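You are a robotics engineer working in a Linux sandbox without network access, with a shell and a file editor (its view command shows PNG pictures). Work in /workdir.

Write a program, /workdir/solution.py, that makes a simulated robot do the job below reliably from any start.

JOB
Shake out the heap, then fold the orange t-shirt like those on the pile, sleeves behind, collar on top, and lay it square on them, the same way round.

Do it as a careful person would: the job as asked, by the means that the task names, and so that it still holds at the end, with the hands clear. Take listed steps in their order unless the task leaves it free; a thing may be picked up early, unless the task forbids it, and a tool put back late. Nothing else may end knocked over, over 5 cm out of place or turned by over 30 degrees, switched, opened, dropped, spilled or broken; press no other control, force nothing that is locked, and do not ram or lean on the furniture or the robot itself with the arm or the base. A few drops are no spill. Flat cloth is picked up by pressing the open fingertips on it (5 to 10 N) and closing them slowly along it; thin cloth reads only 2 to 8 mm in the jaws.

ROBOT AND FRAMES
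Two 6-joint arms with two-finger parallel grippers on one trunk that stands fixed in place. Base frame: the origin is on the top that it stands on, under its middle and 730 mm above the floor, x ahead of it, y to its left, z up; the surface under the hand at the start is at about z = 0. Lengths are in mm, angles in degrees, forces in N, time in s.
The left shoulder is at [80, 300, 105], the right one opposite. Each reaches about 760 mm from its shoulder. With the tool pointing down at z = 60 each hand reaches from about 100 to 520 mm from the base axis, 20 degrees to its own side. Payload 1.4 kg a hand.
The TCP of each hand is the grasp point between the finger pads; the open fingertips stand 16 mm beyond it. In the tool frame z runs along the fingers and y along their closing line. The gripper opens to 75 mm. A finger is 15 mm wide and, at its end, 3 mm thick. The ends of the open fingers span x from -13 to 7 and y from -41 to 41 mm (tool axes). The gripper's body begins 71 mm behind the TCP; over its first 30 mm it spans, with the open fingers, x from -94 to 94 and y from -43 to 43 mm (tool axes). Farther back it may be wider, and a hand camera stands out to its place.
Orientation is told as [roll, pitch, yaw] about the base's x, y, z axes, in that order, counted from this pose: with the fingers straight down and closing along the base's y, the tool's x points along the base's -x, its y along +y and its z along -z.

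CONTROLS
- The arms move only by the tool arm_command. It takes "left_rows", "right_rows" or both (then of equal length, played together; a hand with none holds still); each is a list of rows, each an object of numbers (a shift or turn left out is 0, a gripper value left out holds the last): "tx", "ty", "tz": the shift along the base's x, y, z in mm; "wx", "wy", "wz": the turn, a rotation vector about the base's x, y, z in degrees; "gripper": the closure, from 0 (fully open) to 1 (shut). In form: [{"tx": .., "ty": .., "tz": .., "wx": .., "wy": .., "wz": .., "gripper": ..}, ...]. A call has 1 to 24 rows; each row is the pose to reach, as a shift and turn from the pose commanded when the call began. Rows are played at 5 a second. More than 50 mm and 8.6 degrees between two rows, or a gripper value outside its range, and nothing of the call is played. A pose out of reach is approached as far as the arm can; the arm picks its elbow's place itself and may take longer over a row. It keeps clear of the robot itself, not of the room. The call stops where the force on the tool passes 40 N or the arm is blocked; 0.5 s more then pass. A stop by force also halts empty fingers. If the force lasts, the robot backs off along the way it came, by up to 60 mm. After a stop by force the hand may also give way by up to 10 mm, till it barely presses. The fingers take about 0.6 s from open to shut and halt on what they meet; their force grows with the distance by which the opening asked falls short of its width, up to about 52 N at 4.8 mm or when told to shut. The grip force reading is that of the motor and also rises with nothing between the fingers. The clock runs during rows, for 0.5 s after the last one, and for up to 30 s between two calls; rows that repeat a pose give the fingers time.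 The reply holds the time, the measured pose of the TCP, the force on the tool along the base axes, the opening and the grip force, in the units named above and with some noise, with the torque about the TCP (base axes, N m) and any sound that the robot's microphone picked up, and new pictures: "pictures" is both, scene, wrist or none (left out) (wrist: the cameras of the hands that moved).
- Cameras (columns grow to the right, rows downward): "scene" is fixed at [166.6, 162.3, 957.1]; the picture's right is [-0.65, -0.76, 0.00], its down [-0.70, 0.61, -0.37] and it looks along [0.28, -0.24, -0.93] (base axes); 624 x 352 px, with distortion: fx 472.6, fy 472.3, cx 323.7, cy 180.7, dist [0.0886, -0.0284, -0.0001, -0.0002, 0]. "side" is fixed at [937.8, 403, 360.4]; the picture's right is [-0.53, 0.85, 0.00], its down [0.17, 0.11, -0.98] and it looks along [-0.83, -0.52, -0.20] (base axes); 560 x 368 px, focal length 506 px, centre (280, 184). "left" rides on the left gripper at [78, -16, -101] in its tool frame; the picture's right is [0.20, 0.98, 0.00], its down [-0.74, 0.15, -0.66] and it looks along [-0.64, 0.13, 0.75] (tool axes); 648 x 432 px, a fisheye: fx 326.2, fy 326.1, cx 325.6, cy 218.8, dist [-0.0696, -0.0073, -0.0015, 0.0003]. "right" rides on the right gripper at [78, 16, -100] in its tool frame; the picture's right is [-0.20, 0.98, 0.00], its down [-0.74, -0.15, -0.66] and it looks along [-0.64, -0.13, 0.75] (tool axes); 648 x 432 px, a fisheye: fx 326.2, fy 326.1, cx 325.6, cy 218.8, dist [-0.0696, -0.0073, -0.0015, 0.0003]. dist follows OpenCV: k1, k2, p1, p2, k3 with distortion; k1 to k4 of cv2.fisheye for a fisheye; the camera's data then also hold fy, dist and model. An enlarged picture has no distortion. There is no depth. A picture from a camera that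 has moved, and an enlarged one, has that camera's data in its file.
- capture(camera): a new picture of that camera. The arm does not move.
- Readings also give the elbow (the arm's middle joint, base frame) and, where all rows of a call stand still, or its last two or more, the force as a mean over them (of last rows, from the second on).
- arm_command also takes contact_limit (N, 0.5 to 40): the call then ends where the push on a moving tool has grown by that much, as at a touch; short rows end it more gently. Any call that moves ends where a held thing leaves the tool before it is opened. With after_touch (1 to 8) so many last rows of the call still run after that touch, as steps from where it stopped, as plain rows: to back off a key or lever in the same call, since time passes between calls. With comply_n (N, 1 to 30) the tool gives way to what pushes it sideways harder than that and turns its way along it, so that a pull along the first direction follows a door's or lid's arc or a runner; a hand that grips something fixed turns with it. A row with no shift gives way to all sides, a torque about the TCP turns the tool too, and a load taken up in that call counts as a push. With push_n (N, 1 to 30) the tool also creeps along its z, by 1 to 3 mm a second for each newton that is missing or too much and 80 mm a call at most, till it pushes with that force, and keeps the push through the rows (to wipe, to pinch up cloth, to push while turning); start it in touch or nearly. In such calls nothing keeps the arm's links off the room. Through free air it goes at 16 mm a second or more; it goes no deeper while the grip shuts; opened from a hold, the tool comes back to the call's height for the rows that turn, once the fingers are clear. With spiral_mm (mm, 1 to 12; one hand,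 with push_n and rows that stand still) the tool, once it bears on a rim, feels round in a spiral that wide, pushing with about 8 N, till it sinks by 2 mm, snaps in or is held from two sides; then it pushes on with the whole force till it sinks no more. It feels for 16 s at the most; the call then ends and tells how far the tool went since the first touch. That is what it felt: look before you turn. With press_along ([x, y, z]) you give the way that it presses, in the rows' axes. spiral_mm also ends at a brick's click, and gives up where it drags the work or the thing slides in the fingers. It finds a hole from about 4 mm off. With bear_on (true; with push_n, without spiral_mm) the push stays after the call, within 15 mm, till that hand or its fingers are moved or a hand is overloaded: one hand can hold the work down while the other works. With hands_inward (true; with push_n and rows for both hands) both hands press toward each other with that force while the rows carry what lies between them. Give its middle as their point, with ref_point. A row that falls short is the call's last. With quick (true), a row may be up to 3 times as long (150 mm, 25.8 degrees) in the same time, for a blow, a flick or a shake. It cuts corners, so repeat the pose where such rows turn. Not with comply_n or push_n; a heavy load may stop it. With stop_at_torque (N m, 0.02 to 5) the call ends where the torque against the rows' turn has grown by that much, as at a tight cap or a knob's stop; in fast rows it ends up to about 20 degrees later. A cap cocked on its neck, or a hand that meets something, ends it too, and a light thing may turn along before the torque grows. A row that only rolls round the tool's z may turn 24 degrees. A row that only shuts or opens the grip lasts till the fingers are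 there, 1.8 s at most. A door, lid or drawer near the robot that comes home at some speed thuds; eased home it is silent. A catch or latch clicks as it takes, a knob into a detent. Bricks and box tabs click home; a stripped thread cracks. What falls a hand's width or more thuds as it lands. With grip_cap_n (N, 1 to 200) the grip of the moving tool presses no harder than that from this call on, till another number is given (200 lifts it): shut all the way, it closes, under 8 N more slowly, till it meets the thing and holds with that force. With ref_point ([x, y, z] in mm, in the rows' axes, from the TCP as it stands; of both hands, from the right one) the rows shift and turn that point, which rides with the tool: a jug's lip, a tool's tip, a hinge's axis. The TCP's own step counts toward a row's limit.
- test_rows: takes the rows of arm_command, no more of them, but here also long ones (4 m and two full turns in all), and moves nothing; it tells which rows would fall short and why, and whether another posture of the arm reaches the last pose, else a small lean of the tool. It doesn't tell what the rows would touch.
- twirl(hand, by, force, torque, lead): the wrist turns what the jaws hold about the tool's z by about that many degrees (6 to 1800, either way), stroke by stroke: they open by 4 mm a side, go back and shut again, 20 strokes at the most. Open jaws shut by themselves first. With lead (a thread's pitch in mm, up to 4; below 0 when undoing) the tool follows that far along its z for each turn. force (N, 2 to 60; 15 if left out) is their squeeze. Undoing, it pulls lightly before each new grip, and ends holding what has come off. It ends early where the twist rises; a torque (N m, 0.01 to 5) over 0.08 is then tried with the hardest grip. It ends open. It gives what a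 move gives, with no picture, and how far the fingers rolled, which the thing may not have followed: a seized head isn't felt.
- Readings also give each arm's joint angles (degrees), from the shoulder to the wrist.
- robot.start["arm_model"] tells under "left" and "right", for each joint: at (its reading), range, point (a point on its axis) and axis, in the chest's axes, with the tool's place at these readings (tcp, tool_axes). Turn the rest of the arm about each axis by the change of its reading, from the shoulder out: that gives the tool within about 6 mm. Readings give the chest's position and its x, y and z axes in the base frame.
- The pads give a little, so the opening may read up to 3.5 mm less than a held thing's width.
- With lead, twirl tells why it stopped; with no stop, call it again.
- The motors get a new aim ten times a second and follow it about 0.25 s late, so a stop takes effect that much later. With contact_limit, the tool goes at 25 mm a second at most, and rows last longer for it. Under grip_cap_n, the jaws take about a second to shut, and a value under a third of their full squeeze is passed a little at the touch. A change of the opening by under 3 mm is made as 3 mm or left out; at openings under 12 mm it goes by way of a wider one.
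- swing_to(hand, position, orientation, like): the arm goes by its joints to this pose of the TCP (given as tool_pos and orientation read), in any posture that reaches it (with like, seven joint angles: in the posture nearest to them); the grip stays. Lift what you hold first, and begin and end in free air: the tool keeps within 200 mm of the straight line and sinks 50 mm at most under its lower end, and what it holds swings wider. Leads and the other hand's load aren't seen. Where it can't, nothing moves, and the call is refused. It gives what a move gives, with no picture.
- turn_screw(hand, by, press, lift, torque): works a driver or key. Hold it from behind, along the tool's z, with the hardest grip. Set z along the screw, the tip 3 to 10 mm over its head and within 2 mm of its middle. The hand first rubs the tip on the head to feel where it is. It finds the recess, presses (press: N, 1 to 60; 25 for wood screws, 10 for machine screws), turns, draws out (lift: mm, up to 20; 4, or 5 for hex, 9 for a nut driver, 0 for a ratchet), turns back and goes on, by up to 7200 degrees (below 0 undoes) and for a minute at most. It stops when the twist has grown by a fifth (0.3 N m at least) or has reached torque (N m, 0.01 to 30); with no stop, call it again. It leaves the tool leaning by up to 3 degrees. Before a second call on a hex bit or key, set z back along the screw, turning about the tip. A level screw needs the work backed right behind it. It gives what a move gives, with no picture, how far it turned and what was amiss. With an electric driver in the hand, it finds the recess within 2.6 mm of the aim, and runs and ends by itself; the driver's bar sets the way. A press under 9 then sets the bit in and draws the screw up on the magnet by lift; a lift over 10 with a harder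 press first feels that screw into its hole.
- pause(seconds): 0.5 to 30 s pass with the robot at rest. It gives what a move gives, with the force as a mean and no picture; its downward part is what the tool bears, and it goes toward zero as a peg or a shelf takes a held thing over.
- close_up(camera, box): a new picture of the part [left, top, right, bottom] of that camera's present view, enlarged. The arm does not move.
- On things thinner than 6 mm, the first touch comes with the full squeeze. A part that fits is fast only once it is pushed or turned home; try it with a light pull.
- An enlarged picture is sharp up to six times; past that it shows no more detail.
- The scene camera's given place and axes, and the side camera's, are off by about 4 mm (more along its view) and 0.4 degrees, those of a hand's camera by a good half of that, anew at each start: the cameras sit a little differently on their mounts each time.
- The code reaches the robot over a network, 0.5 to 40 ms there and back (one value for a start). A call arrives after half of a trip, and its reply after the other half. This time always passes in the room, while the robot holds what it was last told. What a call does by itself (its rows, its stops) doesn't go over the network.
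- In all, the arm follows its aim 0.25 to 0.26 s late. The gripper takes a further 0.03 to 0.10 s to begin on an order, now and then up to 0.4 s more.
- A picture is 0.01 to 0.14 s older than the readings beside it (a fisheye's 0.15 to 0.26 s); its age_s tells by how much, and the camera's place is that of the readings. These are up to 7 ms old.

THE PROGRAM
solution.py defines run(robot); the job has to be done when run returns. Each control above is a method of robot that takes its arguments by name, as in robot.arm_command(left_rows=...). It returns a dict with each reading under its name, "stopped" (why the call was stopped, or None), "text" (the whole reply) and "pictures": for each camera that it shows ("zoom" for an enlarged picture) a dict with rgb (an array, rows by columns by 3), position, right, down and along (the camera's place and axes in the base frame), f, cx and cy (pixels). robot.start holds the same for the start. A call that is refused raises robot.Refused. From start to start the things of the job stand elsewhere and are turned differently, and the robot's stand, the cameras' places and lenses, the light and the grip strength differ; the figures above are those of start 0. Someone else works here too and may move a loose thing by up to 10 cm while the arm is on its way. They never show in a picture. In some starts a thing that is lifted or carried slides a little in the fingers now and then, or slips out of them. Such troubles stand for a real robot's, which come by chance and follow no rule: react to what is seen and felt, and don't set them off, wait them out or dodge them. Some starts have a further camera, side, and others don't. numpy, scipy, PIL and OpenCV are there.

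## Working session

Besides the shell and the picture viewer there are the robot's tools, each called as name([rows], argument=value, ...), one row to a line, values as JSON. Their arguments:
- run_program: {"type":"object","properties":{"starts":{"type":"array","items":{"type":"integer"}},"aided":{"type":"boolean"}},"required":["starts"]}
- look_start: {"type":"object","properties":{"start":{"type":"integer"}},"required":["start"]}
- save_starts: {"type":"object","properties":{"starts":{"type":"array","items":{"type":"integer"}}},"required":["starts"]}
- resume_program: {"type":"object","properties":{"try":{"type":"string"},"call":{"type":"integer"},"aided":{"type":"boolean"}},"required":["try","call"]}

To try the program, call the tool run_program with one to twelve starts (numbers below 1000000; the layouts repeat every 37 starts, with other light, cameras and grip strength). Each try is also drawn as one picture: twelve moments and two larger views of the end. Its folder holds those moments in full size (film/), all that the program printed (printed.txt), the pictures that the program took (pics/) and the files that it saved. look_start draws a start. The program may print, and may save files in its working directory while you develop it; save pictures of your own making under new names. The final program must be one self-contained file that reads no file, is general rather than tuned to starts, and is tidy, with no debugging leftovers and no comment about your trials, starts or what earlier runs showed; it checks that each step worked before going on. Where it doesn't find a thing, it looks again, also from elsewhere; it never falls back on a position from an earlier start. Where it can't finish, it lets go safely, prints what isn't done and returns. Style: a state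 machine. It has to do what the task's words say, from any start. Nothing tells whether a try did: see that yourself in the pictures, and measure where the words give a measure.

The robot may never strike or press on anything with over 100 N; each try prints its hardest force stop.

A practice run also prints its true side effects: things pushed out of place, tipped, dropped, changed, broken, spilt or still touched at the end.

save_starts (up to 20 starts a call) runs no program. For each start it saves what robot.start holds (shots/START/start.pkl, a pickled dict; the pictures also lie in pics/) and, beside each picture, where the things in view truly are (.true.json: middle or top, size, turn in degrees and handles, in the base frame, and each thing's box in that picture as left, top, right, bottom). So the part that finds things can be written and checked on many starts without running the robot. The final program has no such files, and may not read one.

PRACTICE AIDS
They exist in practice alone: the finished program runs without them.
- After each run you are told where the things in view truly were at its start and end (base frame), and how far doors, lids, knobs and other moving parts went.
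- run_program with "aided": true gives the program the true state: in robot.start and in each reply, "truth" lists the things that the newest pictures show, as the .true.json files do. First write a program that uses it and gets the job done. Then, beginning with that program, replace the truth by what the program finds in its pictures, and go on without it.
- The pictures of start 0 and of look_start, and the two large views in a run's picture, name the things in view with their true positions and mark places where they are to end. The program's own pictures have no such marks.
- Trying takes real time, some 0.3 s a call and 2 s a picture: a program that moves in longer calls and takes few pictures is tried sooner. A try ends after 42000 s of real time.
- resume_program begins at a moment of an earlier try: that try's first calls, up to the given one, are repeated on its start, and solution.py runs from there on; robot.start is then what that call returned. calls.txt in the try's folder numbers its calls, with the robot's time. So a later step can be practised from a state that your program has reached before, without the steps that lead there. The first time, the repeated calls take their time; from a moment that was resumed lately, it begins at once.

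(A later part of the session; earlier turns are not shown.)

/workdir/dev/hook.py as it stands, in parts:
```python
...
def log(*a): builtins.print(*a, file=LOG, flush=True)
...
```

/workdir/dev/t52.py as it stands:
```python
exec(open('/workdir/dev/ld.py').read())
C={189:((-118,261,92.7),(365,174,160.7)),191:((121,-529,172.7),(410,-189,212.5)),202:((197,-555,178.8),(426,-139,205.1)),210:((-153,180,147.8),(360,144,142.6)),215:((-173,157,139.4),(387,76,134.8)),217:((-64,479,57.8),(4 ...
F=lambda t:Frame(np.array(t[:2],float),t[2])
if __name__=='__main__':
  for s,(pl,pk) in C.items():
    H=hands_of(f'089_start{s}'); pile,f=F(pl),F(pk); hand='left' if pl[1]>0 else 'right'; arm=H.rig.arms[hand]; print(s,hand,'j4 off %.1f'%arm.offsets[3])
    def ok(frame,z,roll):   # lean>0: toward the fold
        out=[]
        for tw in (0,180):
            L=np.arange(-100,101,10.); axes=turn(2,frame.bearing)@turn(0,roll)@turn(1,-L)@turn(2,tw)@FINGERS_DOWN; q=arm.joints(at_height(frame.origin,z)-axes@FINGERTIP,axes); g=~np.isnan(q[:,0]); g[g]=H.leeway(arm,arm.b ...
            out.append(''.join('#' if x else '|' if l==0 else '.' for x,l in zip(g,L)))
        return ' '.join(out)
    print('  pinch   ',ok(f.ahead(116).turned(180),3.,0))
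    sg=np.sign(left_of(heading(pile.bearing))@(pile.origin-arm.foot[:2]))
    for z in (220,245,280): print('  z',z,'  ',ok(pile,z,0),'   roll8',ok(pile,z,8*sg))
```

View /workdir/dev/m.png

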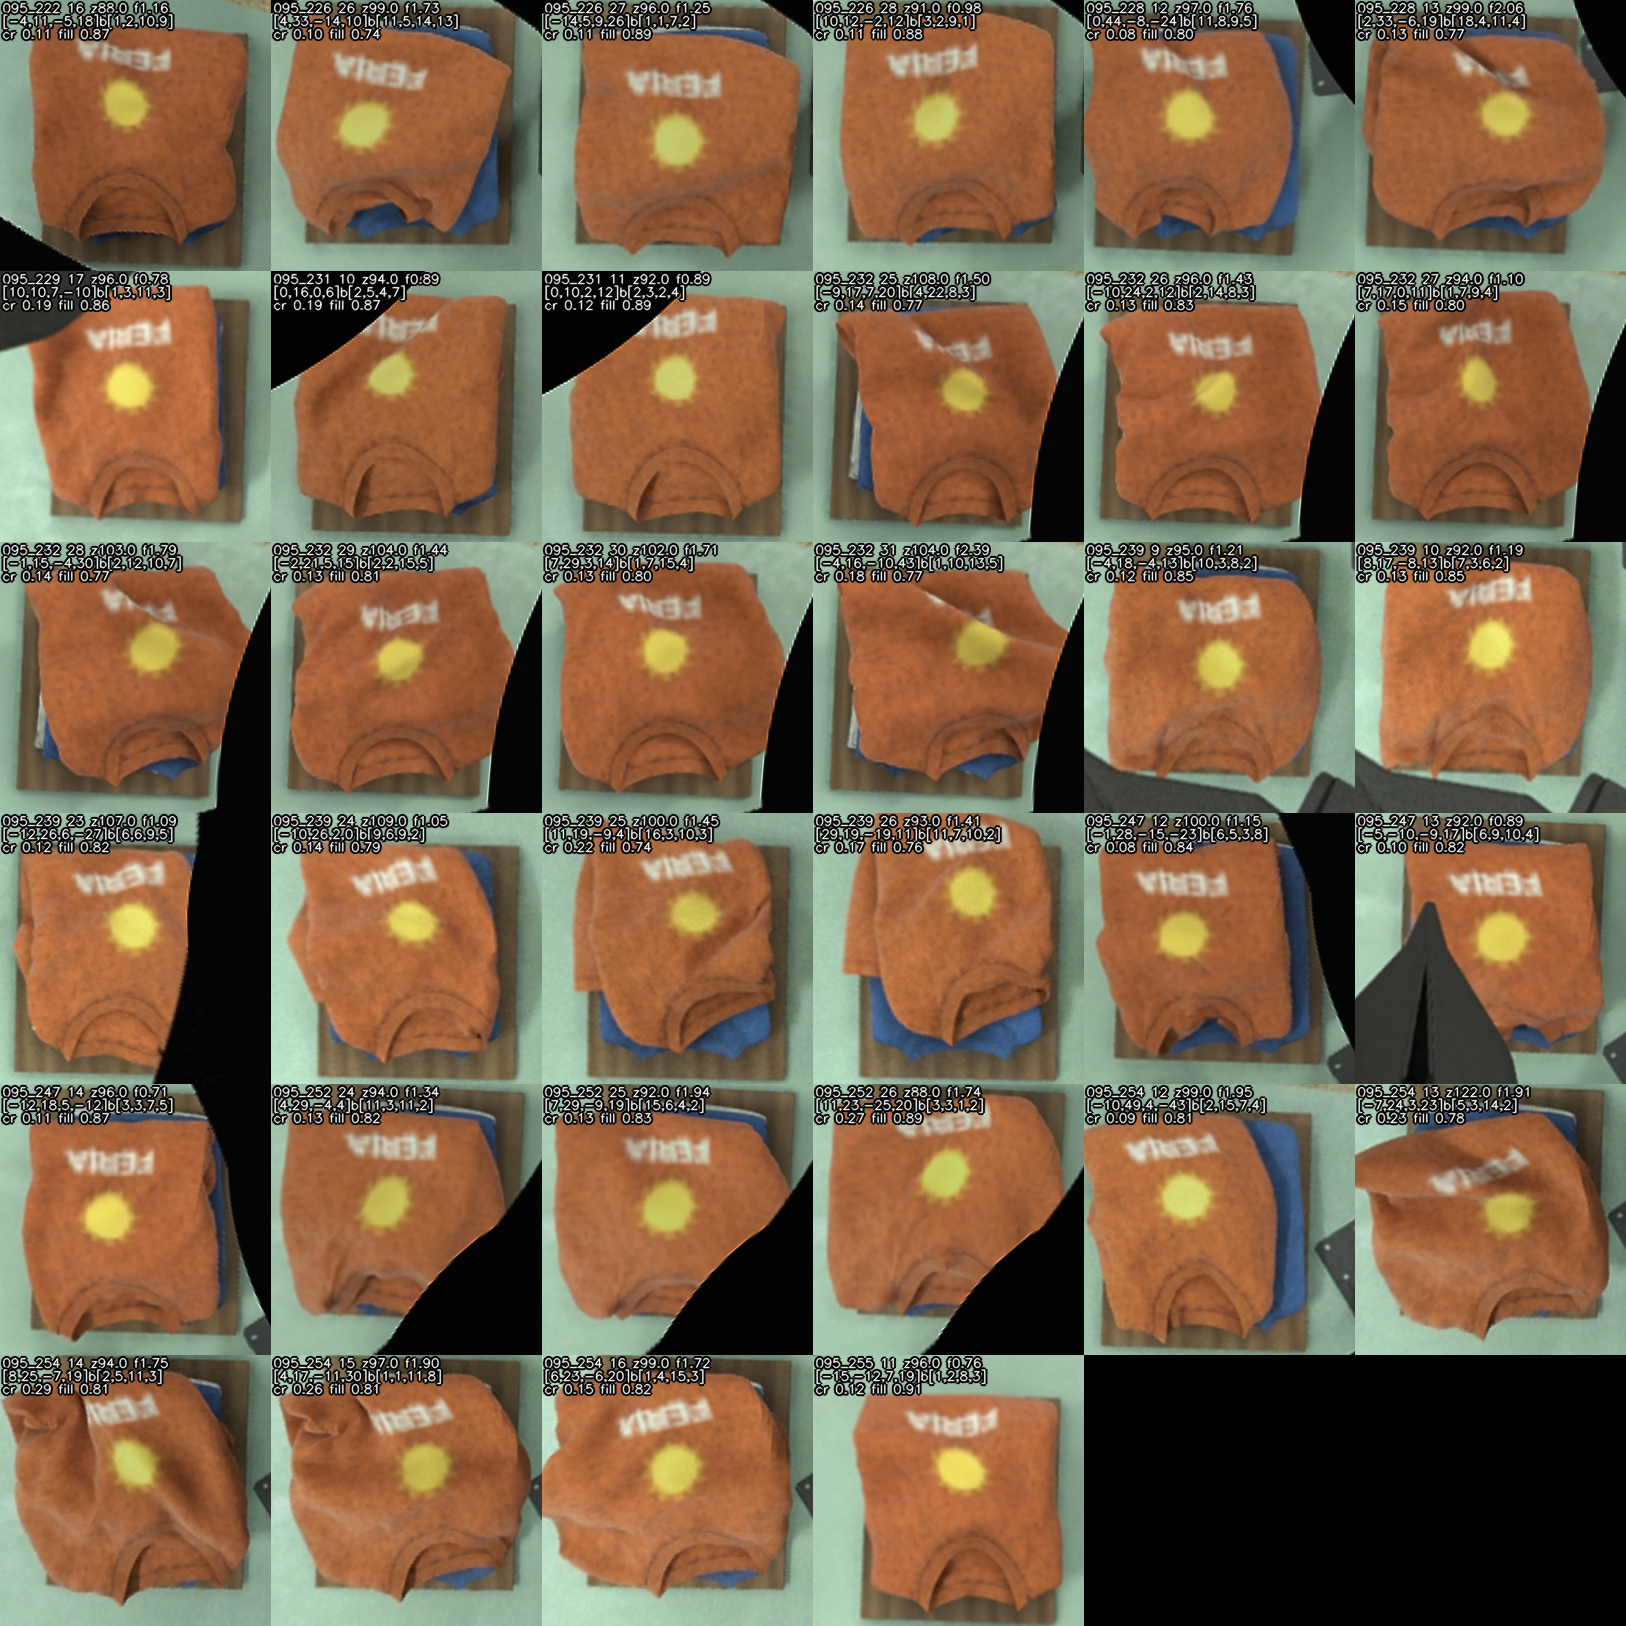

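```bash
cd /workdir/dev; cp -r src src_v13; cat trace.py hook.py; cat t54.py; cat t41.py | head -50
```

```text
# ======== tracing of the real job
TAG = ['']; PEND = []
def flush_look(marks=(), lines=(), tag=''):
    if PEND:
        eyes, s, call, extra = PEND.pop(); n, SPY[0].n = SPY[0].n, call
        save_sight(SPY[0], eyes, s, '%d #%d %s %s' % (NLOOK[0], call, TAG[0], tag), marks, list(lines) + extra); SPY[0].n = n
def wrapped(owner, name):
    def deco(f):
        old = owner[name] if isinstance(owner, dict) else getattr(owner, name)
        def new(*a, **k): return f(old, *a, **k)
        owner.__setitem__(name, new) if isinstance(owner, dict) else setattr(owner, name, new)
    return deco
@wrapped(globals(), 'look_at_shirt')
def _(old, eyes, around, z=3.0, colour=is_orange):
    flush_look(); s = old(eyes, around, z, colour)
    if colour is is_orange: PEND.append((eyes, s, SPY[0].n, []))
    return s
@wrapped(globals(), 'find_pile')
def _(old, *a):
    f = old(*a); p = SPY[0].truth.get('folded blue t-shirt')
    log('PILE', R0(f.origin), round(f.bearing, 1), p and ('truth at', R0(f.local(p['centre'])), round(wrap(p['yaw'] - 90 - f.bearing), 1))); return f
@wrapped(globals(), 'trace_body')
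def _(old, *a):
    b = old(*a); log('BODY', R0(b.frame.origin), round(b.frame.bearing), 'len %.0f k %.1f' % (b.length, b.collar_misfit), R0(b.edges(1)[::2]), R0(b.edges(-1)[::2]))
    if PEND: PEND[0][3].extend(b.frame.place([[0, k], [b.length, k]]) for k in (HALF_STRIP, -HALF_STRIP))
    return b
@wrapped(Hands, 'pinch')
def _(old, self, plan, *a):
    flush_look([o.stroke.way[0] for o in plan.values()]); log('PINCH', brief(plan), [int(np.ravel(r.stroke.slant)[0]) for r in plan.values()]); return old(self, plan, *a)
@wrapped(Hands, 'brush')
def _(old, self, plan, *a):
    flush_look([o.stroke.way[0] for o in plan.values()]); log('BRUSH', brief(plan)); return old(self, plan, *a)
@wrapped(Table, 'chart')
def _(old, self, eyes, views):
    m = old(self, eyes, views); robot = SPY[0]
    pickle.dump(dict(start=dict(robot.start), views=pack(views), truth=dict(robot.truth), errors=errors_of(eyes.rig), colour=eyes.table_colour, table={k: v for k, v in self.__dict__.items() if isinstance(v, np.ndarray)}), open('survey.pkl', 'wb'))
    return m
@wrapped(Mosaic, '__init__')
def _(old, self, eyes, views, *a): self.views = list(views); old(self, eyes, views, *a)
@wrapped(globals(), 'trace_packet')
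def _(old, *a):
    p = old(*a); log('PACKET', R0(p.frame.origin), round(p.frame.bearing, 1), R0([p.length, p.width]), 'short %.0f' % p.shortfall(), 'fill %.2f' % (p.sight.area / p.length / p.width)); return p
@wrapped(globals(), 'inspect_pile')
def _(old, eyes, pile):
    flush_look(); k = old(eyes, pile); PEND.append((eyes, k.sight, SPY[0].n, [pile.place((CORNERS * FOLDED_HALF)[[0, 1, 2, 3, 0]])])); T = SPY[0].truth.get('orange t-shirt')
    log('OVERHANG far,left,near,right', R0(k.overhang), 'b', R0(k.bulges), 'skew %.0f fill %.2f collar %.0f %.1f sh %.0f cr %.2f flaw %.2f' % (k.skew, k.fill, k.collar_aside, k.collar_misfit, k.collar_shortfall, k.creasing, k.flaw()), k.is_folded(), T and T['top_z']); log('NOTE pulls', [(int(k.pull(e)[0]), int(k.pull(e)[1][1])) for e in (0, 1, 3)], R0(k.edges[1, ::2]), R0(k.edges[3, ::-2])); log('LACKS', T and (R0(np.c_[pile.local(np.array(T['own_corners'])), np.array(T['own_corners'])[:, 2]]), R0(pile.local(T['neck'])))); return k
@wrapped(Hands, 'plan_onward')
def _(old, self, ways, across=0.0, **m):
    r = old(self, ways, across, **m)
    if 'wipe' in m: log('LAYDOWN span %.0f' % norm(ways['left'][0] - ways['right'][0]), R0((ways['left'][-1] + ways['right'][-1]) / 2), 'run %.0f' % norm((ways['left'][0] - ways['left'][-1])[:2]), 'pull %.0f' % ((self.rig.lag('left') - self.rig.lag('right'))[:2] @ heading(across + 90.)), bool(r))
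    return r
def traced(name):
    @wrapped(Job, name)
    def _(old, self, *a):
        if not a:
            if time.time() - SPY[0].t0 > CAP: raise Halt('time')
        TAG[0] = name; t0 = time.process_time()
        try: r = old(self, *a)
        except Setback as e: log('SETBACK', name, e); raise
        if not a and r.name.lower() != name: log('STATE', name, '->', r.name, 'call', SPY[0].n, 't %.0f real %.0f cpu %.1f' % (SPY[0].t, time.time() - SPY[0].t0, time.process_time() - t0))
        return r
for _n in 'survey shake_out fold_sides fold_in_half smooth stack square_up turn_face_down spread_by_hem spread_by_tips fetch'.split(): traced(_n)
def main(robot): Job(robot).run()

# ======== DEV HOOKS
import builtins, pickle, time, traceback, os
LOG = open('log.txt', 'w')
np.set_printoptions(precision=1, suppress=True, linewidth=220, legacy='1.25')
def log(*a): builtins.print(*a, file=LOG, flush=True)
def R0(x): return np.round(np.asarray(x, float)).astype(int).tolist()
class Spy:
    def __init__(s, robot):
        s.r = robot; s.start = robot.start; s.Refused = robot.Refused; s.n = 0; s.t = robot.start['time_s']; s.t0 = time.time(); s.truth = {}; s.note(robot.start)
    def note(s, r):
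        for t in r.get('truth', []) or []: s.truth[t['name']] = t
    def __getattr__(s, name):
        def call(**kw):
            if time.time() - s.t0 > CAP + 400: raise Halt('hard cap')
            r = getattr(s.r, name)(**kw); s.n += 1; s.note(r)
            if name == 'arm_command':
                odd = [l for l in r['text'].split('\n') if not l.startswith(('left_', 'right_', 'chest', 'time_s')) and 'joints allow' not in l and 'stops so far' not in l]
                log('  #%d t=%.1f (+%.1f, %d rows, real %.0f)' % (s.n, r['time_s'], r['time_s'] - s.t, len(kw.get('left_rows') or kw.get('right_rows')), time.time() - s.t0),
                    *['%s %s F%s w%.1f' % (h[0], R0(r[h + '_tool_pos']), R0(r[h + '_contact_force']), r[h + '_width']) for h in HANDS], ('STOPPED %s' % r['stopped']) if r['stopped'] else '', ('ODD %s' % odd) if odd else '')
            s.t = r.get('time_s', s.t)
            return r
        return call
def pack(views): return [(v.hand, cv2.imencode('.jpg', v.rgb[..., ::-1], [1, 97, cv2.IMWRITE_JPEG_SAMPLING_FACTOR, cv2.IMWRITE_JPEG_SAMPLING_FACTOR_444])[1], v.joints) for v in views]
def top(im): return np.ascontiguousarray(np.swapaxes(im, 0, 1)[::-1, ::-1, ::-1]).clip(0, 255).astype('u1')
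def errors_of(rig): return {h: a.errors for h, a in rig.arms.items()}
NLOOK = [0]
def save_sight(robot, eyes, sight, tag='', marks=(), lines=()):
    n = NLOOK[0]; NLOOK[0] += 1; t = robot.truth.get('orange t-shirt')
    log('LOOK', n, tag, 'call', robot.n, 'area %.0f' % sight.area, t and {k: R0(t[k]) if k != 'lies_open' else t[k] for k in ('own_corners', 'neck', 'top_z', 'lies_open') if k in t})
    pickle.dump(dict(views=pack(sight.mosaic.views), outline=sight.outline, truth=dict(robot.truth), errors=errors_of(eyes.rig), colour=eyes.table_colour, tag=tag, call=robot.n), open('look%02d.pkl' % n, 'wb'))
    im = (np.exp(sight.mosaic.tint) * [140, 168, 146] * sight.mosaic.seen[..., None]).clip(0, 255).astype('u1')
    for l in lines: cv2.polylines(im, [(sight.grid.cells(l) * 8).astype('i4')], False, (255, 255, 255), 1, 16, 3)
    for i, m in enumerate(marks): cv2.circle(im, tuple(sight.grid.cells(m).astype(int).tolist()), 4, ((0, 0, 255), (0, 255, 0), (0, 0, 0))[min(i, 2)], -1)
    c = sight.grid.cells((sight.outline.min(0) + sight.outline.max(0)) / 2); im = top(cv2.getRectSubPix(im, (300, 300), tuple(np.round(c) + .5)))
    cv2.putText(im, tag, (3, 294), 0, 0.42, (0, 0, 0), 1, 16); cv2.imwrite('v%02d.jpg' % n, im, [1, 93])
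def resumed(robot):
    import zlib, base64
    S = pickle.loads(zlib.decompress(base64.b85decode(STATE)))
    robot.start = dict(robot.start, pictures=S['pictures']); robot.truth = {**S['truth'], **robot.truth}
    rig = Rig(robot); rig.cameras = {h: Camera(dict(S['pose'], pictures=S['pictures']), h) for h in HANDS}; rig.arms = {h: Arm(h, np.array(e)) for h, e in S['errors'].items()}; eyes = Eyes(rig); eyes.table_colour = {h: np.array(c) for h, c in S['colour'].items()}
    rig.opening = {h: 0.0 if rig.width(h) < 15 else rig.width(h) for h in HANDS}
    table = Table(); table.__dict__.update({k: np.frombuffer(v, 'i2').reshape(table.grid.shape).astype(bool if k == 'bare' else float) for k, v in S['table'].items()})
    return rig, eyes, table, Hands(rig, table)
NSNAP = [0]
def snap(robot, cams=('scene', 'side')):
    for c in cams:
        try: cv2.imwrite('p%02d_%s.jpg' % (NSNAP[0], c), robot.capture(camera=c)['pictures'][c]['rgb'][..., ::-1])
        except Exception: pass
    NSNAP[0] += 1
def att(r, i):
    k = np.nanargmin(np.abs(r.choices[i] - r.postures[i]).sum(1)); return (int(wrap(TWIST[k] - 90, 180)), int(LEAN[k]), int(ROLL[k]))
def brief(plan): return plan and [(h[0], att(r, 2), att(r, -4), round(float(r.cost), 1)) for h, r in plan.items()]
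class Halt(Exception): pass
CAP = 600; SPY = [None]
def flush_look(): pass
def run(robot):
    SPY[0] = robot = Spy(robot)
    try: main(robot)
    except Halt as e: log('HALT', e)
    except Exception: log(traceback.format_exc())
    flush_look()
__name__='x'; exec(open('/workdir/dev/t52.py').read()); __name__='__main__'
C[217]=(C[217][0],(347,123,206.))
def one(s):
    pl,pk=C[s]; H=hands_of(f'089_start{s}'); pile,g=F(pl),F(pk); P=Packet(fake_sight(g.place([[0,96],[0,-96],[220,-88],[220,88]])),g,220.,192.,np.array([94.,94.])); t=time.time()
    p=plan_ferry(H,P,pile)
    if p: r,=p.values(); print(s,int(r.stroke.way[-1,2]),brief(p),' '.join(str(att(r,i)).replace(' ','') for i in range(2,len(r.postures)-3)),'%.0fs'%(time.time()-t),flush=True)
    else:
        sl=plan_slide(H,P,pile,plan_ferry); S=sl and next(iter(sl.values())).stroke; print(s,'slide',brief(sl),S and (R0(S.way[-1]-S.way[0]),S.across[-1]-S.across[0]),'%.0fs'%(time.time()-t),flush=True)
import multiprocessing as mp
with mp.Pool(2) as p: p.map(one,list(C),1)
exec(open('/workdir/dev/t40.py').read().split("if __name__")[0])
def landings(nos):
    for no in nos:
        for d in sorted(glob.glob(f'/workdir/runs/{no}*'),key=lambda d:int(re.search(r'start(\d+)',d)[1])):
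            if not os.path.exists(d+'/log.txt'): continue
            pile=Frame(np.array([432.,170.]),18.4) if "148" in d else Frame(np.array([474.,202.]),-23.); over=None
            for l in open(d+'/log.txt'):
                if m:=re.match(r'PILE \[(-?\d+), (-?\d+)\] (\S+)',l): pile=Frame(np.array([float(m[1]),float(m[2])]),float(m[3]))
                if l.startswith('OVERH'): over=l
                if over and (m:=re.match(r'LOOK (\d+)',l)): yield d.split('/')[-1],int(m[1]),pile,over.split()[-1]; over=None
def stacked(run,n,pile):
    s,D=load(run,n,58.); e=D['eyes']; V=iter(unpack(D['views'])); e.look_down=lambda *a:next(V); return inspect_pile(e,pile),D
def upright_pic(tint,grid,pile,half=150):
    g=Grid([0.,0.],half,1.); c=grid.cells(pile.place(g.points)).astype('f4'); return show(cv2.remap(tint.astype('f4'),c[...,0],c[...,1],cv2.INTER_CUBIC))
def sheet(ims,cols):
    ims=ims+[0*ims[0]]*(-len(ims)%cols); cv2.imwrite('/workdir/dev/m.png',np.vstack([np.hstack(ims[i:i+cols]) for i in range(0,len(ims),cols)]))
def label(im,*t):
    for i,x in enumerate(t): cv2.putText(im,x,(2,12+13*i),0,.42,(0,0,0),3,16); cv2.putText(im,x,(2,12+13*i),0,.42,(255,255,255),1,16)
    return im
if __name__=='__main__':
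  ims=[]; seen=set()
  for run,n,pile,top_z in landings(sys.argv[1:]):
    if run in seen: continue
    seen.add(run); k,D=stacked(run,n,pile); m=k.sight.mosaic; i=m.details[:,k.sight.mask].mean(1).argmax()
    ims.append(label(upright_pic(m.tints[i],m.grid,pile,135),f'{run} {n} z{top_z}','flaw %.2f'%k.flaw()))
  sheet(ims,6)
```

```bash
cd /workdir/dev; cat src/c_rig.py; ls ../runs/095_start254; tail -30 ../runs/095_start254/log.txt
```

```text
# ---------------------------------------------------------------- motion

class Setback(Exception):
    """A step did not go as planned, so that the things have to be looked at anew."""


class Lost(Setback):
    """A shirt is not where it was, so that the whole table has to be searched."""


PARK = np.array([-60.0, -20.0, 75.0, 80.0, 90.0, 0.0])
DRAWN_IN = np.array([-60.0, -35.0, 83.0, 78.0, 90.0, 0.0])
JAWS, HELD_WIDTH = 75.0, 0.9
ROW_NAMES = ("tx", "ty", "tz", "wx", "wy", "wz", "gripper")
# Paces, as the longest step between two rows.
CREEP, GENTLE, CARRYING, STEADY, BRISK, FLICK = 14.0, 26.0, 33.0, 46.0, 90.0, 140.0


def between(keys, stations):
    """Values at fractional row numbers of a table."""
    keys = np.asarray(keys, float)
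    flat = keys.reshape(len(keys), -1)
    columns = [np.interp(stations, np.arange(len(keys)), column) for column in flat.T]
    return np.stack(columns, -1).reshape(np.shape(stations) + keys.shape[1:])


def dense(keys, count):
    """A table with `count` rows on each of its legs."""
    return between(keys, np.arange(count * (len(keys) - 1) + 1) / count)


class Rig:
    """Both arms. Moves are queued as rows of postures and jaw openings, and played by flush."""

    def __init__(self, robot):
        self.robot, self.reply = robot, robot.start
        self.cameras = {hand: Camera(robot.start, hand) for hand in HANDS}
        self.arms = {hand: Arm(hand, np.zeros(len(ERROR_SIZES))) for hand in HANDS}
        self.random = np.random.default_rng(0)
        self.opening = dict.fromkeys(HANDS, JAWS)
        self.queue, self.aim, self.commanded = [], {}, {}
        self.adrift = False     # whether a move has ended early, which leaves the commanded pose in doubt
        self.take_stock()

    def take_stock(self):
        self.queue = []
        self.aim = self.joints()
        self.commanded = {hand: read_pose(self.reply, hand) for hand in HANDS}

    def joints(self):
        return {hand: read_joints(self.reply, hand) for hand in HANDS}

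    def lag(self, hand):
        """How far the tool is held back from its aim."""
        return np.subtract(*self.arms[hand].pose([self.aim[hand], read_joints(self.reply, hand)])[0])

    def width(self, hand):
        return self.reply[hand + "_width"]

    def stay(self, rows=1, openings=None):
        self.opening = {**self.opening, **(openings or {})}
        self.queue += [(self.aim, self.opening)] * rows

    def lead(self, paths, pace, openings=None):
        """Queue rows that take each of these hands through its postures, all in step."""
        keys = {hand: np.vstack([self.aim[hand], path]) for hand, path in paths.items()}
        legs = max(map(len, keys.values())) - 1
        stations = np.linspace(0, legs, 24 * legs + 1)
        effort = np.full(24 * legs, 1e-6)
        for hand, postures in keys.items():
            q = between(postures, stations)
            p, axes = NOMINAL[hand].pose(q)
            turns = Rotation.from_matrix(axes[1:] @ axes[:-1].transpose(0, 2, 1)).magnitude()
            effort = np.maximum.reduce([effort, norm(np.diff(p, axis=0)), 6.0 * np.degrees(turns),
                                        4.5 * np.abs(np.diff(q, axis=0)).max(1)])
        spent = np.r_[0.0, np.cumsum(effort)]
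        for station in np.interp(np.linspace(0, spent[-1], int(np.ceil(spent[-1] / pace)) + 1)[1:], spent, stations):
            self.aim = {**self.aim, **{hand: between(postures, station) for hand, postures in keys.items()}}
            self.stay(1, openings)

    def rows(self, hand, steps):
        """These steps as a table of shifts, turns and closures from the pose commanded last."""
        origin, origin_axes = self.commanded[hand]
        p, axes = NOMINAL[hand].pose([aim[hand] for aim, _ in steps])
        turns = Rotation.from_matrix(axes @ origin_axes.T).as_rotvec(degrees=True)
        return np.c_[p - origin, turns, [1.0 - opening[hand] / JAWS for _, opening in steps]]

    def flush(self):
        while self.queue:
            tables = {hand: self.rows(hand, self.queue[:24]) for hand in HANDS}
            # A call stays short of a half turn, where the rotation vector jumps.
            count = min(np.cumprod(norm(table[:, 3:6]) < 160.0).sum() for table in tables.values())
            rows = {h + "_rows": [dict(zip(ROW_NAMES, row)) for row in tables[h][:count].tolist()] for h in HANDS}
            try:
                self.reply = self.robot.arm_command(**rows, quick=True)
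            except self.robot.Refused as refusal:
                self.queue, self.aim = [], self.joints()
                raise Setback(f"a move was refused: {refusal}") from refusal
            stop = self.reply["stopped"] or ""
            slip = re.search(r"row (\d+) \((left|right) hand\): the held thing left", stop)
            shortfalls = re.findall(r"short by ([\d.]+) mm and ([\d.]+) degrees", self.reply["text"])
            if slip and self.width(slip[2]) >= HELD_WIDTH:
                # Cloth that buckles between the jaws ends a call as if it had slipped out.
                self.commanded = {hand: read_pose(self.reply, hand) for hand in HANDS}
                self.queue = self.queue[max(int(slip[1]) - 1, 1):]
            elif stop or (np.array(shortfalls, float) > 4.0).any():
                self.reply, self.adrift = self.robot.pause(seconds=0.5), True
                self.take_stock()
                raise Setback(f"a move ended early: {stop or 'out of reach'}")
            else:
                self.commanded = {hand: NOMINAL[hand].pose(self.queue[count - 1][0][hand]) for hand in HANDS}
                self.queue = self.queue[count:]

    def gaps(self, pairs):
        """For pairs of postures: each arm's height, gap to the robot and outreach, and the gap between the arms."""
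        balls = [self.arms[hand].balls(pairs[:, i]) for i, hand in enumerate(HANDS)]
        heights = [(b[:, FROM_ELBOW, 2] - BALL_RADII[FROM_ELBOW]).min(-1) for b in balls]
        return np.stack(heights + [own_gap(b) for b in balls] + [*outreach(pairs).T, arms_gap(*balls)], -1)

    def travel(self, goals, openings=None):
        """Queue a way through free air to these postures."""
        ends = np.array([[self.aim[hand] for hand in HANDS], [goals.get(hand, self.aim[hand]) for hand in HANDS]])
        needed = np.minimum([100.0, 100.0, 15.0, 15.0, 50.0, 50.0, 30.0], self.gaps(ends).min(0) - 3.0)
        # Detours lead through blends of the two ends and the drawn-in posture, with the first joint blended apart.
        blends = self.random.dirichlet([0.3] * 3, (1500, 2, 2, 2))[..., [0, 1, 1, 1, 1, 1], :]
        detours = (blends * np.stack([*ends, [DRAWN_IN] * 2], -1)).sum(-1)
        ways = [ends] + [np.array([ends[0], *detour[:1 + i % 2], ends[1]]) for i, detour in enumerate(detours)]
        for way in sorted(ways, key=lambda w: np.abs(np.diff(w, axis=0)).max((1, 2)).sum() + 10 * len(w)):
            if (self.gaps(between(way, np.linspace(0, len(way) - 1, 20 * len(way)))) > needed).all():
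                for pair in way[1:]:
                    self.lead(dict(zip(HANDS, pair)), BRISK, openings)
                return
        raise Setback("the arms find no free way")

    def park(self):
        """Park both arms. A swing to the very pose that they are in makes the commanded pose certain again."""
        self.travel(dict.fromkeys(HANDS, PARK))
        self.flush()
        for hand in HANDS * self.adrift:
            p, axes = NOMINAL[hand].pose(PARK)
            orientation = Rotation.from_matrix(axes @ FINGERS_DOWN).as_euler("xyz", degrees=True)
            try:
                self.reply = self.robot.swing_to(hand=hand, position=p.tolist(), orientation=orientation.tolist())
            except self.robot.Refused as refusal:
                raise Setback(f"a swing was refused: {refusal}") from refusal
            self.commanded[hand] = p, axes
        self.adrift = False

    def photograph(self, hand, q):
        """A view from this posture, with the other arm parked."""
        self.travel({hand: q, OTHER[hand]: PARK}, dict.fromkeys(HANDS, 0.0))
        self.stay(2)
        self.flush()
        return View(hand, self.robot.capture(camera=hand)["pictures"][hand]["rgb"], self.joints())


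calls.txt
film
film.png
log.txt
look00.pkl
look01.pkl
look02.pkl
look03.pkl
look04.pkl
look05.pkl
look06.pkl
look07.pkl
look08.pkl
look09.pkl
look10.pkl
look11.pkl
look12.pkl
look13.pkl
look14.pkl
look15.pkl
look16.pkl
p00_scene.jpg
p00_side.jpg
pics
printed.txt
solution.py
survey.pkl
v00.jpg
v01.jpg
v02.jpg
v03.jpg
v04.jpg
v05.jpg
v06.jpg
v07.jpg
v08.jpg
v09.jpg
v10.jpg
v11.jpg
v12.jpg
v13.jpg
v14.jpg
v15.jpg
v16.jpg
LACKS ([[-15, 32, 57], [-7, 69, 56], [-6, -11, 74], [54, -63, 54]], [-95, -36])
LOOK 14 14 #285 square_up  call 285 area 42976 {'own_corners': [[-97, 482, 57], [-125, 508, 56], [-56, 467, 74], [19, 490, 54]], 'neck': [-82, 378, 51], 'top_z': 94, 'lies_open': 0.3}
PINCH [('l', (0, 0, 0), (0, 0, -15), 7.1)] [-6]
  #286 t=523.0 (+5.3, 22 rows, real 3554) l [35, 494, 73] F[-1, 1, 7] w4.8 r [177, -502, 342] F[0, 0, -1] w0.0  
  #287 t=523.7 (+0.7, 1 rows, real 3565) l [36, 494, 75] F[-1, 0, 2] w4.6 r [177, -502, 342] F[0, 0, 0] w0.0  
  #288 t=527.6 (+3.9, 17 rows, real 3603) l [40, 484, 85] F[-1, 1, 1] w4.6 r [177, -502, 342] F[0, -1, -1] w0.0  
  #289 t=530.4 (+2.8, 9 rows, real 3625) l [68, 465, 140] F[0, -1, -1] w0.0 r [177, -502, 342] F[-1, 0, 0] w0.0  
  #290 t=532.5 (+2.1, 8 rows, real 3626) l [-61, 722, 242] F[1, -1, -1] w0.0 r [177, -502, 342] F[-1, 0, -1] w0.0  
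  #292 t=534.1 (+1.6, 5 rows, real 3628) l [-151, 552, 392] F[0, 0, -2] w0.0 r [177, -502, 342] F[1, 0, 0] w0.0  
  #294 t=538.9 (+4.8, 21 rows, real 3631) l [-206, 323, 265] F[1, -1, 1] w0.0 r [177, -502, 342] F[0, 0, -1] w0.0  
  #296 t=543.3 (+4.4, 19 rows, real 3635) l [123, 565, 226] F[0, 0, 0] w0.0 r [177, -502, 342] F[0, 0, 0] w0.0  
OVERHANG far,left,near,right [5, 17, -11, 30] b [1, 1, 11, 6] skew 5 fill 0.81 collar -26 4.5 sh 9 cr 0.30 flaw 1.89 True 97.0
NOTE pulls [(-2, 27), (7, 22), (0, 53)] [109, 110, 110, 109, 107, 85] [97, 111, 123, 123, 113, 106]
LACKS ([[-14, 30, 56], [-6, 67, 56], [-8, -14, 74], [51, -74, 51]], [-83, -44])
LOOK 15 15 #297 square_up  call 297 area 42132 {'own_corners': [[-95, 482, 56], [-123, 508, 56], [-55, 464, 74], [27, 482, 51]], 'neck': [-69, 384, 51], 'top_z': 97, 'lies_open': 0.3}
PINCH [('l', (0, 0, 0), (0, 0, 15), 7.4)] [-6]
  #298 t=549.0 (+5.7, 22 rows, real 3685) l [-166, 513, 75] F[1, 0, 11] w4.6 r [177, -502, 342] F[0, 0, 0] w0.0  
  #299 t=550.2 (+1.2, 1 rows, real 3707) l [-171, 514, 77] F[1, -1, 4] w1.8 r [177, -502, 342] F[0, -1, -1] w0.0  
  #300 t=555.0 (+4.8, 21 rows, real 3766) l [-184, 517, 86] F[-1, 0, 2] w1.8 r [177, -502, 342] F[-1, 0, 0] w0.0  
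  #301 t=557.7 (+2.7, 9 rows, real 3788) l [-209, 531, 144] F[2, 1, 0] w0.0 r [177, -502, 342] F[0, -1, 0] w0.0  
  #302 t=559.6 (+1.9, 7 rows, real 3789) l [-60, 723, 238] F[-1, 1, 0] w0.0 r [177, -502, 342] F[0, 0, -1] w0.0  
  #304 t=561.2 (+1.6, 5 rows, real 3791) l [-150, 542, 390] F[0, 0, -1] w0.0 r [177, -502, 342] F[-1, 0, 0] w0.0  
  #306 t=566.0 (+4.8, 21 rows, real 3795) l [-208, 329, 268] F[0, -1, 0] w0.0 r [177, -501, 342] F[1, 0, -1] w0.0  
  #308 t=570.4 (+4.4, 19 rows, real 3798) l [118, 566, 226] F[0, 0, 1] w0.0 r [177, -503, 342] F[0, 0, 0] w0.0  
OVERHANG far,left,near,right [7, 23, -6, 20] b [2, 5, 15, 3] skew 3 fill 0.82 collar -19 2.3 sh 9 cr 0.15 flaw 1.72 True 99.0
NOTE pulls [(-3, 25), (-1, 0), (2, 28)] [112, 111, 110, 117, 112, 105] [93, 108, 112, 112, 110, 105]
LACKS ([[-15, 32, 56], [-7, 75, 57], [-8, 2, 75], [51, -74, 51]], [-85, -31])
STATE square_up -> SHAKE_OUT call 309 t 570 real 3799 cpu 0.3
HALT checked
LOOK 16 16 #309 square_up  call 309 area 43536 {'own_corners': [[-97, 482, 56], [-130, 511, 57], [-68, 472, 75], [27, 482, 51]], 'neck': [-81, 389, 51], 'top_z': 99, 'lies_open': 0.31}
```

```bash
cd /workdir/dev; cat > t55.py <<'E'
import sys,glob,re,numpy as np
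rows=[]
for no in sys.argv[1:]:
  for d in sorted(glob.glob(f'/workdir/runs/{no}*')):
    if not glob.glob(d+'/log.txt'): continue
    last=flat=None; want=0; pk=[]; look=0
    for l in open(d+'/log.txt'):
        if l.startswith('BODY'): last=l.strip()
        if m:=re.match(r'LOOK (\d+)',l): look=int(m[1])
        if 'shake_out -> FOLD_SIDES' in l: flat=last
        if 'fold_in_half -> SMOOTH' in l: want=1; strip=last; pk=[]; lk=look
        if want and l.startswith('PACKET'): pk.append(eval(re.findall(r'\[[^\]]*\]',l)[1]))
        if want and ('smooth -> STACK' in l):
            f=re.findall(r'\[[^\]]*\]',flat); s=re.findall(r'\[[^\]]*\]',strip); L,R=np.array(eval(s[1])),np.array(eval(s[2]))
            print(d[-12:].replace('_start','_'),lk,'cuffs',max(eval(f[1])),max(eval(f[2])),re.search(r'len \d+',strip)[0],'L',L,'R',R,'W',L+R,'->',pk); want=0; rows.append([*(L+R),pk[0][1],pk[-1][1]])
r=np.array(rows); print(r.mean(0).round(),r.std(0).round()); print(np.corrcoef(r.T)[-1].round(2))
E
python3 t55.py 080 089 095
```

```text
089_186 9 cuffs 206 176 len 414 L [80 84 89 91 90 86 85] R [80 85 89 90 88 84 82] W [160 169 178 181 178 170 167] -> [[193, 190], [219, 189]]
089_189 12 cuffs 238 220 len 402 L [76 80 82 87 87 88 84] R [76 75 70 75 82 89 93] W [152 155 152 162 169 177 177] -> [[245, 195], [242, 194]]
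089_191 8 cuffs 187 224 len 405 L [74 81 84 88 88 87 87] R [75 79 86 82 85 84 88] W [149 160 170 170 173 171 175] -> [[229, 200], [234, 200]]
089_191 23 cuffs 220 211 len 405 L [80 84 87 87 85 79 80] R [80 85 88 90 87 84 87] W [160 169 175 177 172 163 167] -> [[244, 199], [244, 197]]
089_192 11 cuffs 219 245 len 398 L [77 76 78 73 75 84 79] R [76 81 85 82 82 82 80] W [153 157 163 155 157 166 159] -> [[192, 180]]
089_195 6 cuffs 234 208 len 401 L [81 78 72 70 78 83 81] R [80 84 87 83 81 76 78] W [161 162 159 153 159 159 159] -> [[240, 193], [242, 190]]
089_202 7 cuffs 198 199 len 399 L [78 82 88 88 85 86 87] R [78 77 82 83 81 79 79] W [156 159 170 171 166 165 166] -> [[240, 181], [240, 181]]
089_203 8 cuffs 219 242 len 406 L [80 82 83 83 86 83 80] R [80 79 77 86 86 89 88] W [160 161 160 169 172 172 168] -> [[201, 181], [213, 181]]
089_205 12 cuffs 187 192 len 407 L [79 80 83 86 82 82 86] R [78 81 79 79 79 79 77] W [157 161 162 165 161 161 163] -> [[225, 191], [226, 191]]
089_210 8 cuffs 191 216 len 399 L [77 82 85 84 82 75 69] R [77 81 85 89 90 90 90] W [154 163 170 173 172 165 159] -> [[228, 176], [233, 180]]
089_215 9 cuffs 191 180 len 403 L [73 79 82 82 81 78 82] R [75 76 78 83 78 76 73] W [148 155 160 165 159 154 155] -> [[231, 183], [234, 186]]
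089_218 9 cuffs 197 191 len 402 L [76 82 83 82 92 92 89] R [78 81 90 94 97 98 95] W [154 163 173 176 189 190 184] -> [[242, 206], [241, 208]]
095_222 11 cuffs 216 205 len 407 L [76 84 85 87 89 86 89] R [ 77  77  87  97 100 101 100] W [153 161 172 184 189 187 189] -> [[197, 215], [217, 213]]
095_226 13 cuffs 208 194 len 394 L [72 81 85 88 90 90 85] R [73 74 77 77 77 77 82] W [145 155 162 165 167 167 167] -> [[225, 196], [246, 229]]
095_226 23 cuffs 205 233 len 394 L [74 78 81 84 85 86 82] R [75 74 80 88 87 82 81] W [149 152 161 172 172 168 163] -> [[235, 203], [245, 231]]
095_228 9 cuffs 173 210 len 405 L [ 80  89  93  97 104 102  99] R [81 76 76 78 75 82 90] W [161 165 169 175 179 184 189] -> [[201, 194], [223, 194]]
095_229 14 cuffs 171 241 len 406 L [82 88 87 86 79 76 76] R [81 85 90 91 93 90 86] W [163 173 177 177 172 166 162] -> [[190, 187], [232, 197]]
095_231 7 cuffs 191 198 len 399 L [76 88 91 92 94 92 87] R [76 79 81 78 85 91 93] W [152 167 172 170 179 183 180] -> [[219, 198], [222, 197]]
095_232 6 cuffs 195 195 len 415 L [82 77 73 76 86 94 96] R [81 82 85 86 82 86 90] W [163 159 158 162 168 180 186] -> [[249, 274], [267, 260], [277, 257], [294, 246]]
095_232 20 cuffs 188 190 len 384 L [80 80 88 91 81 80 80] R [79 84 89 93 95 93 93] W [159 164 177 184 176 173 173] -> [[220, 197], [225, 197]]
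095_239 6 cuffs 204 210 len 407 L [80 83 87 86 85 85 81] R [80 80 76 79 78 75 80] W [160 163 163 165 163 160 161] -> [[223, 207], [225, 203]]
095_239 19 cuffs 228 230 len 406 L [72 79 83 85 89 90 82] R [74 74 76 70 72 71 69] W [146 153 159 155 161 161 151] -> [[184, 168], [232, 168]]
095_244 8 cuffs 189 217 len 399 L [80 88 89 92 89 85 88] R [80 84 82 80 83 85 87] W [160 172 171 172 172 170 175] -> [[189, 197], [186, 198]]
095_244 25 cuffs 199 183 len 398 L [70 78 84 91 95 89 90] R [70 74 82 89 89 85 83] W [140 152 166 180 184 174 173] -> [[220, 199], [221, 197]]
095_247 9 cuffs 220 209 len 402 L [78 82 86 89 88 86 83] R [77 80 83 81 77 73 76] W [155 162 169 170 165 159 159] -> [[220, 178], [222, 176]]
095_252 7 cuffs 217 195 len 395 L [77 80 81 81 81 80 84] R [79 81 85 88 94 95 95] W [156 161 166 169 175 175 179] -> [[220, 225], [221, 227]]
095_252 21 cuffs 206 198 len 397 L [73 82 89 96 97 97 97] R [76 80 83 84 81 74 80] W [149 162 172 180 178 171 177] -> [[214, 209], [222, 205]]
095_254 8 cuffs 235 194 len 384 L [74 77 80 82 81 76 74] R [74 80 84 85 85 83 81] W [148 157 164 167 166 159 155] -> [[232, 183], [235, 185]]
095_255 8 cuffs 185 201 len 403 L [80 87 84 81 80 81 88] R [81 84 89 88 87 89 93] W [161 171 173 169 167 170 181] -> [[227, 193], [229, 195]]
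[155. 161. 167. 170. 171. 170. 170. 196. 198.] [ 6.  6.  7.  8.  8.  9. 11. 19. 17.]
[ 0.03 -0.09 -0.08  0.16  0.32  0.45  0.54  0.86  1.  ]
```

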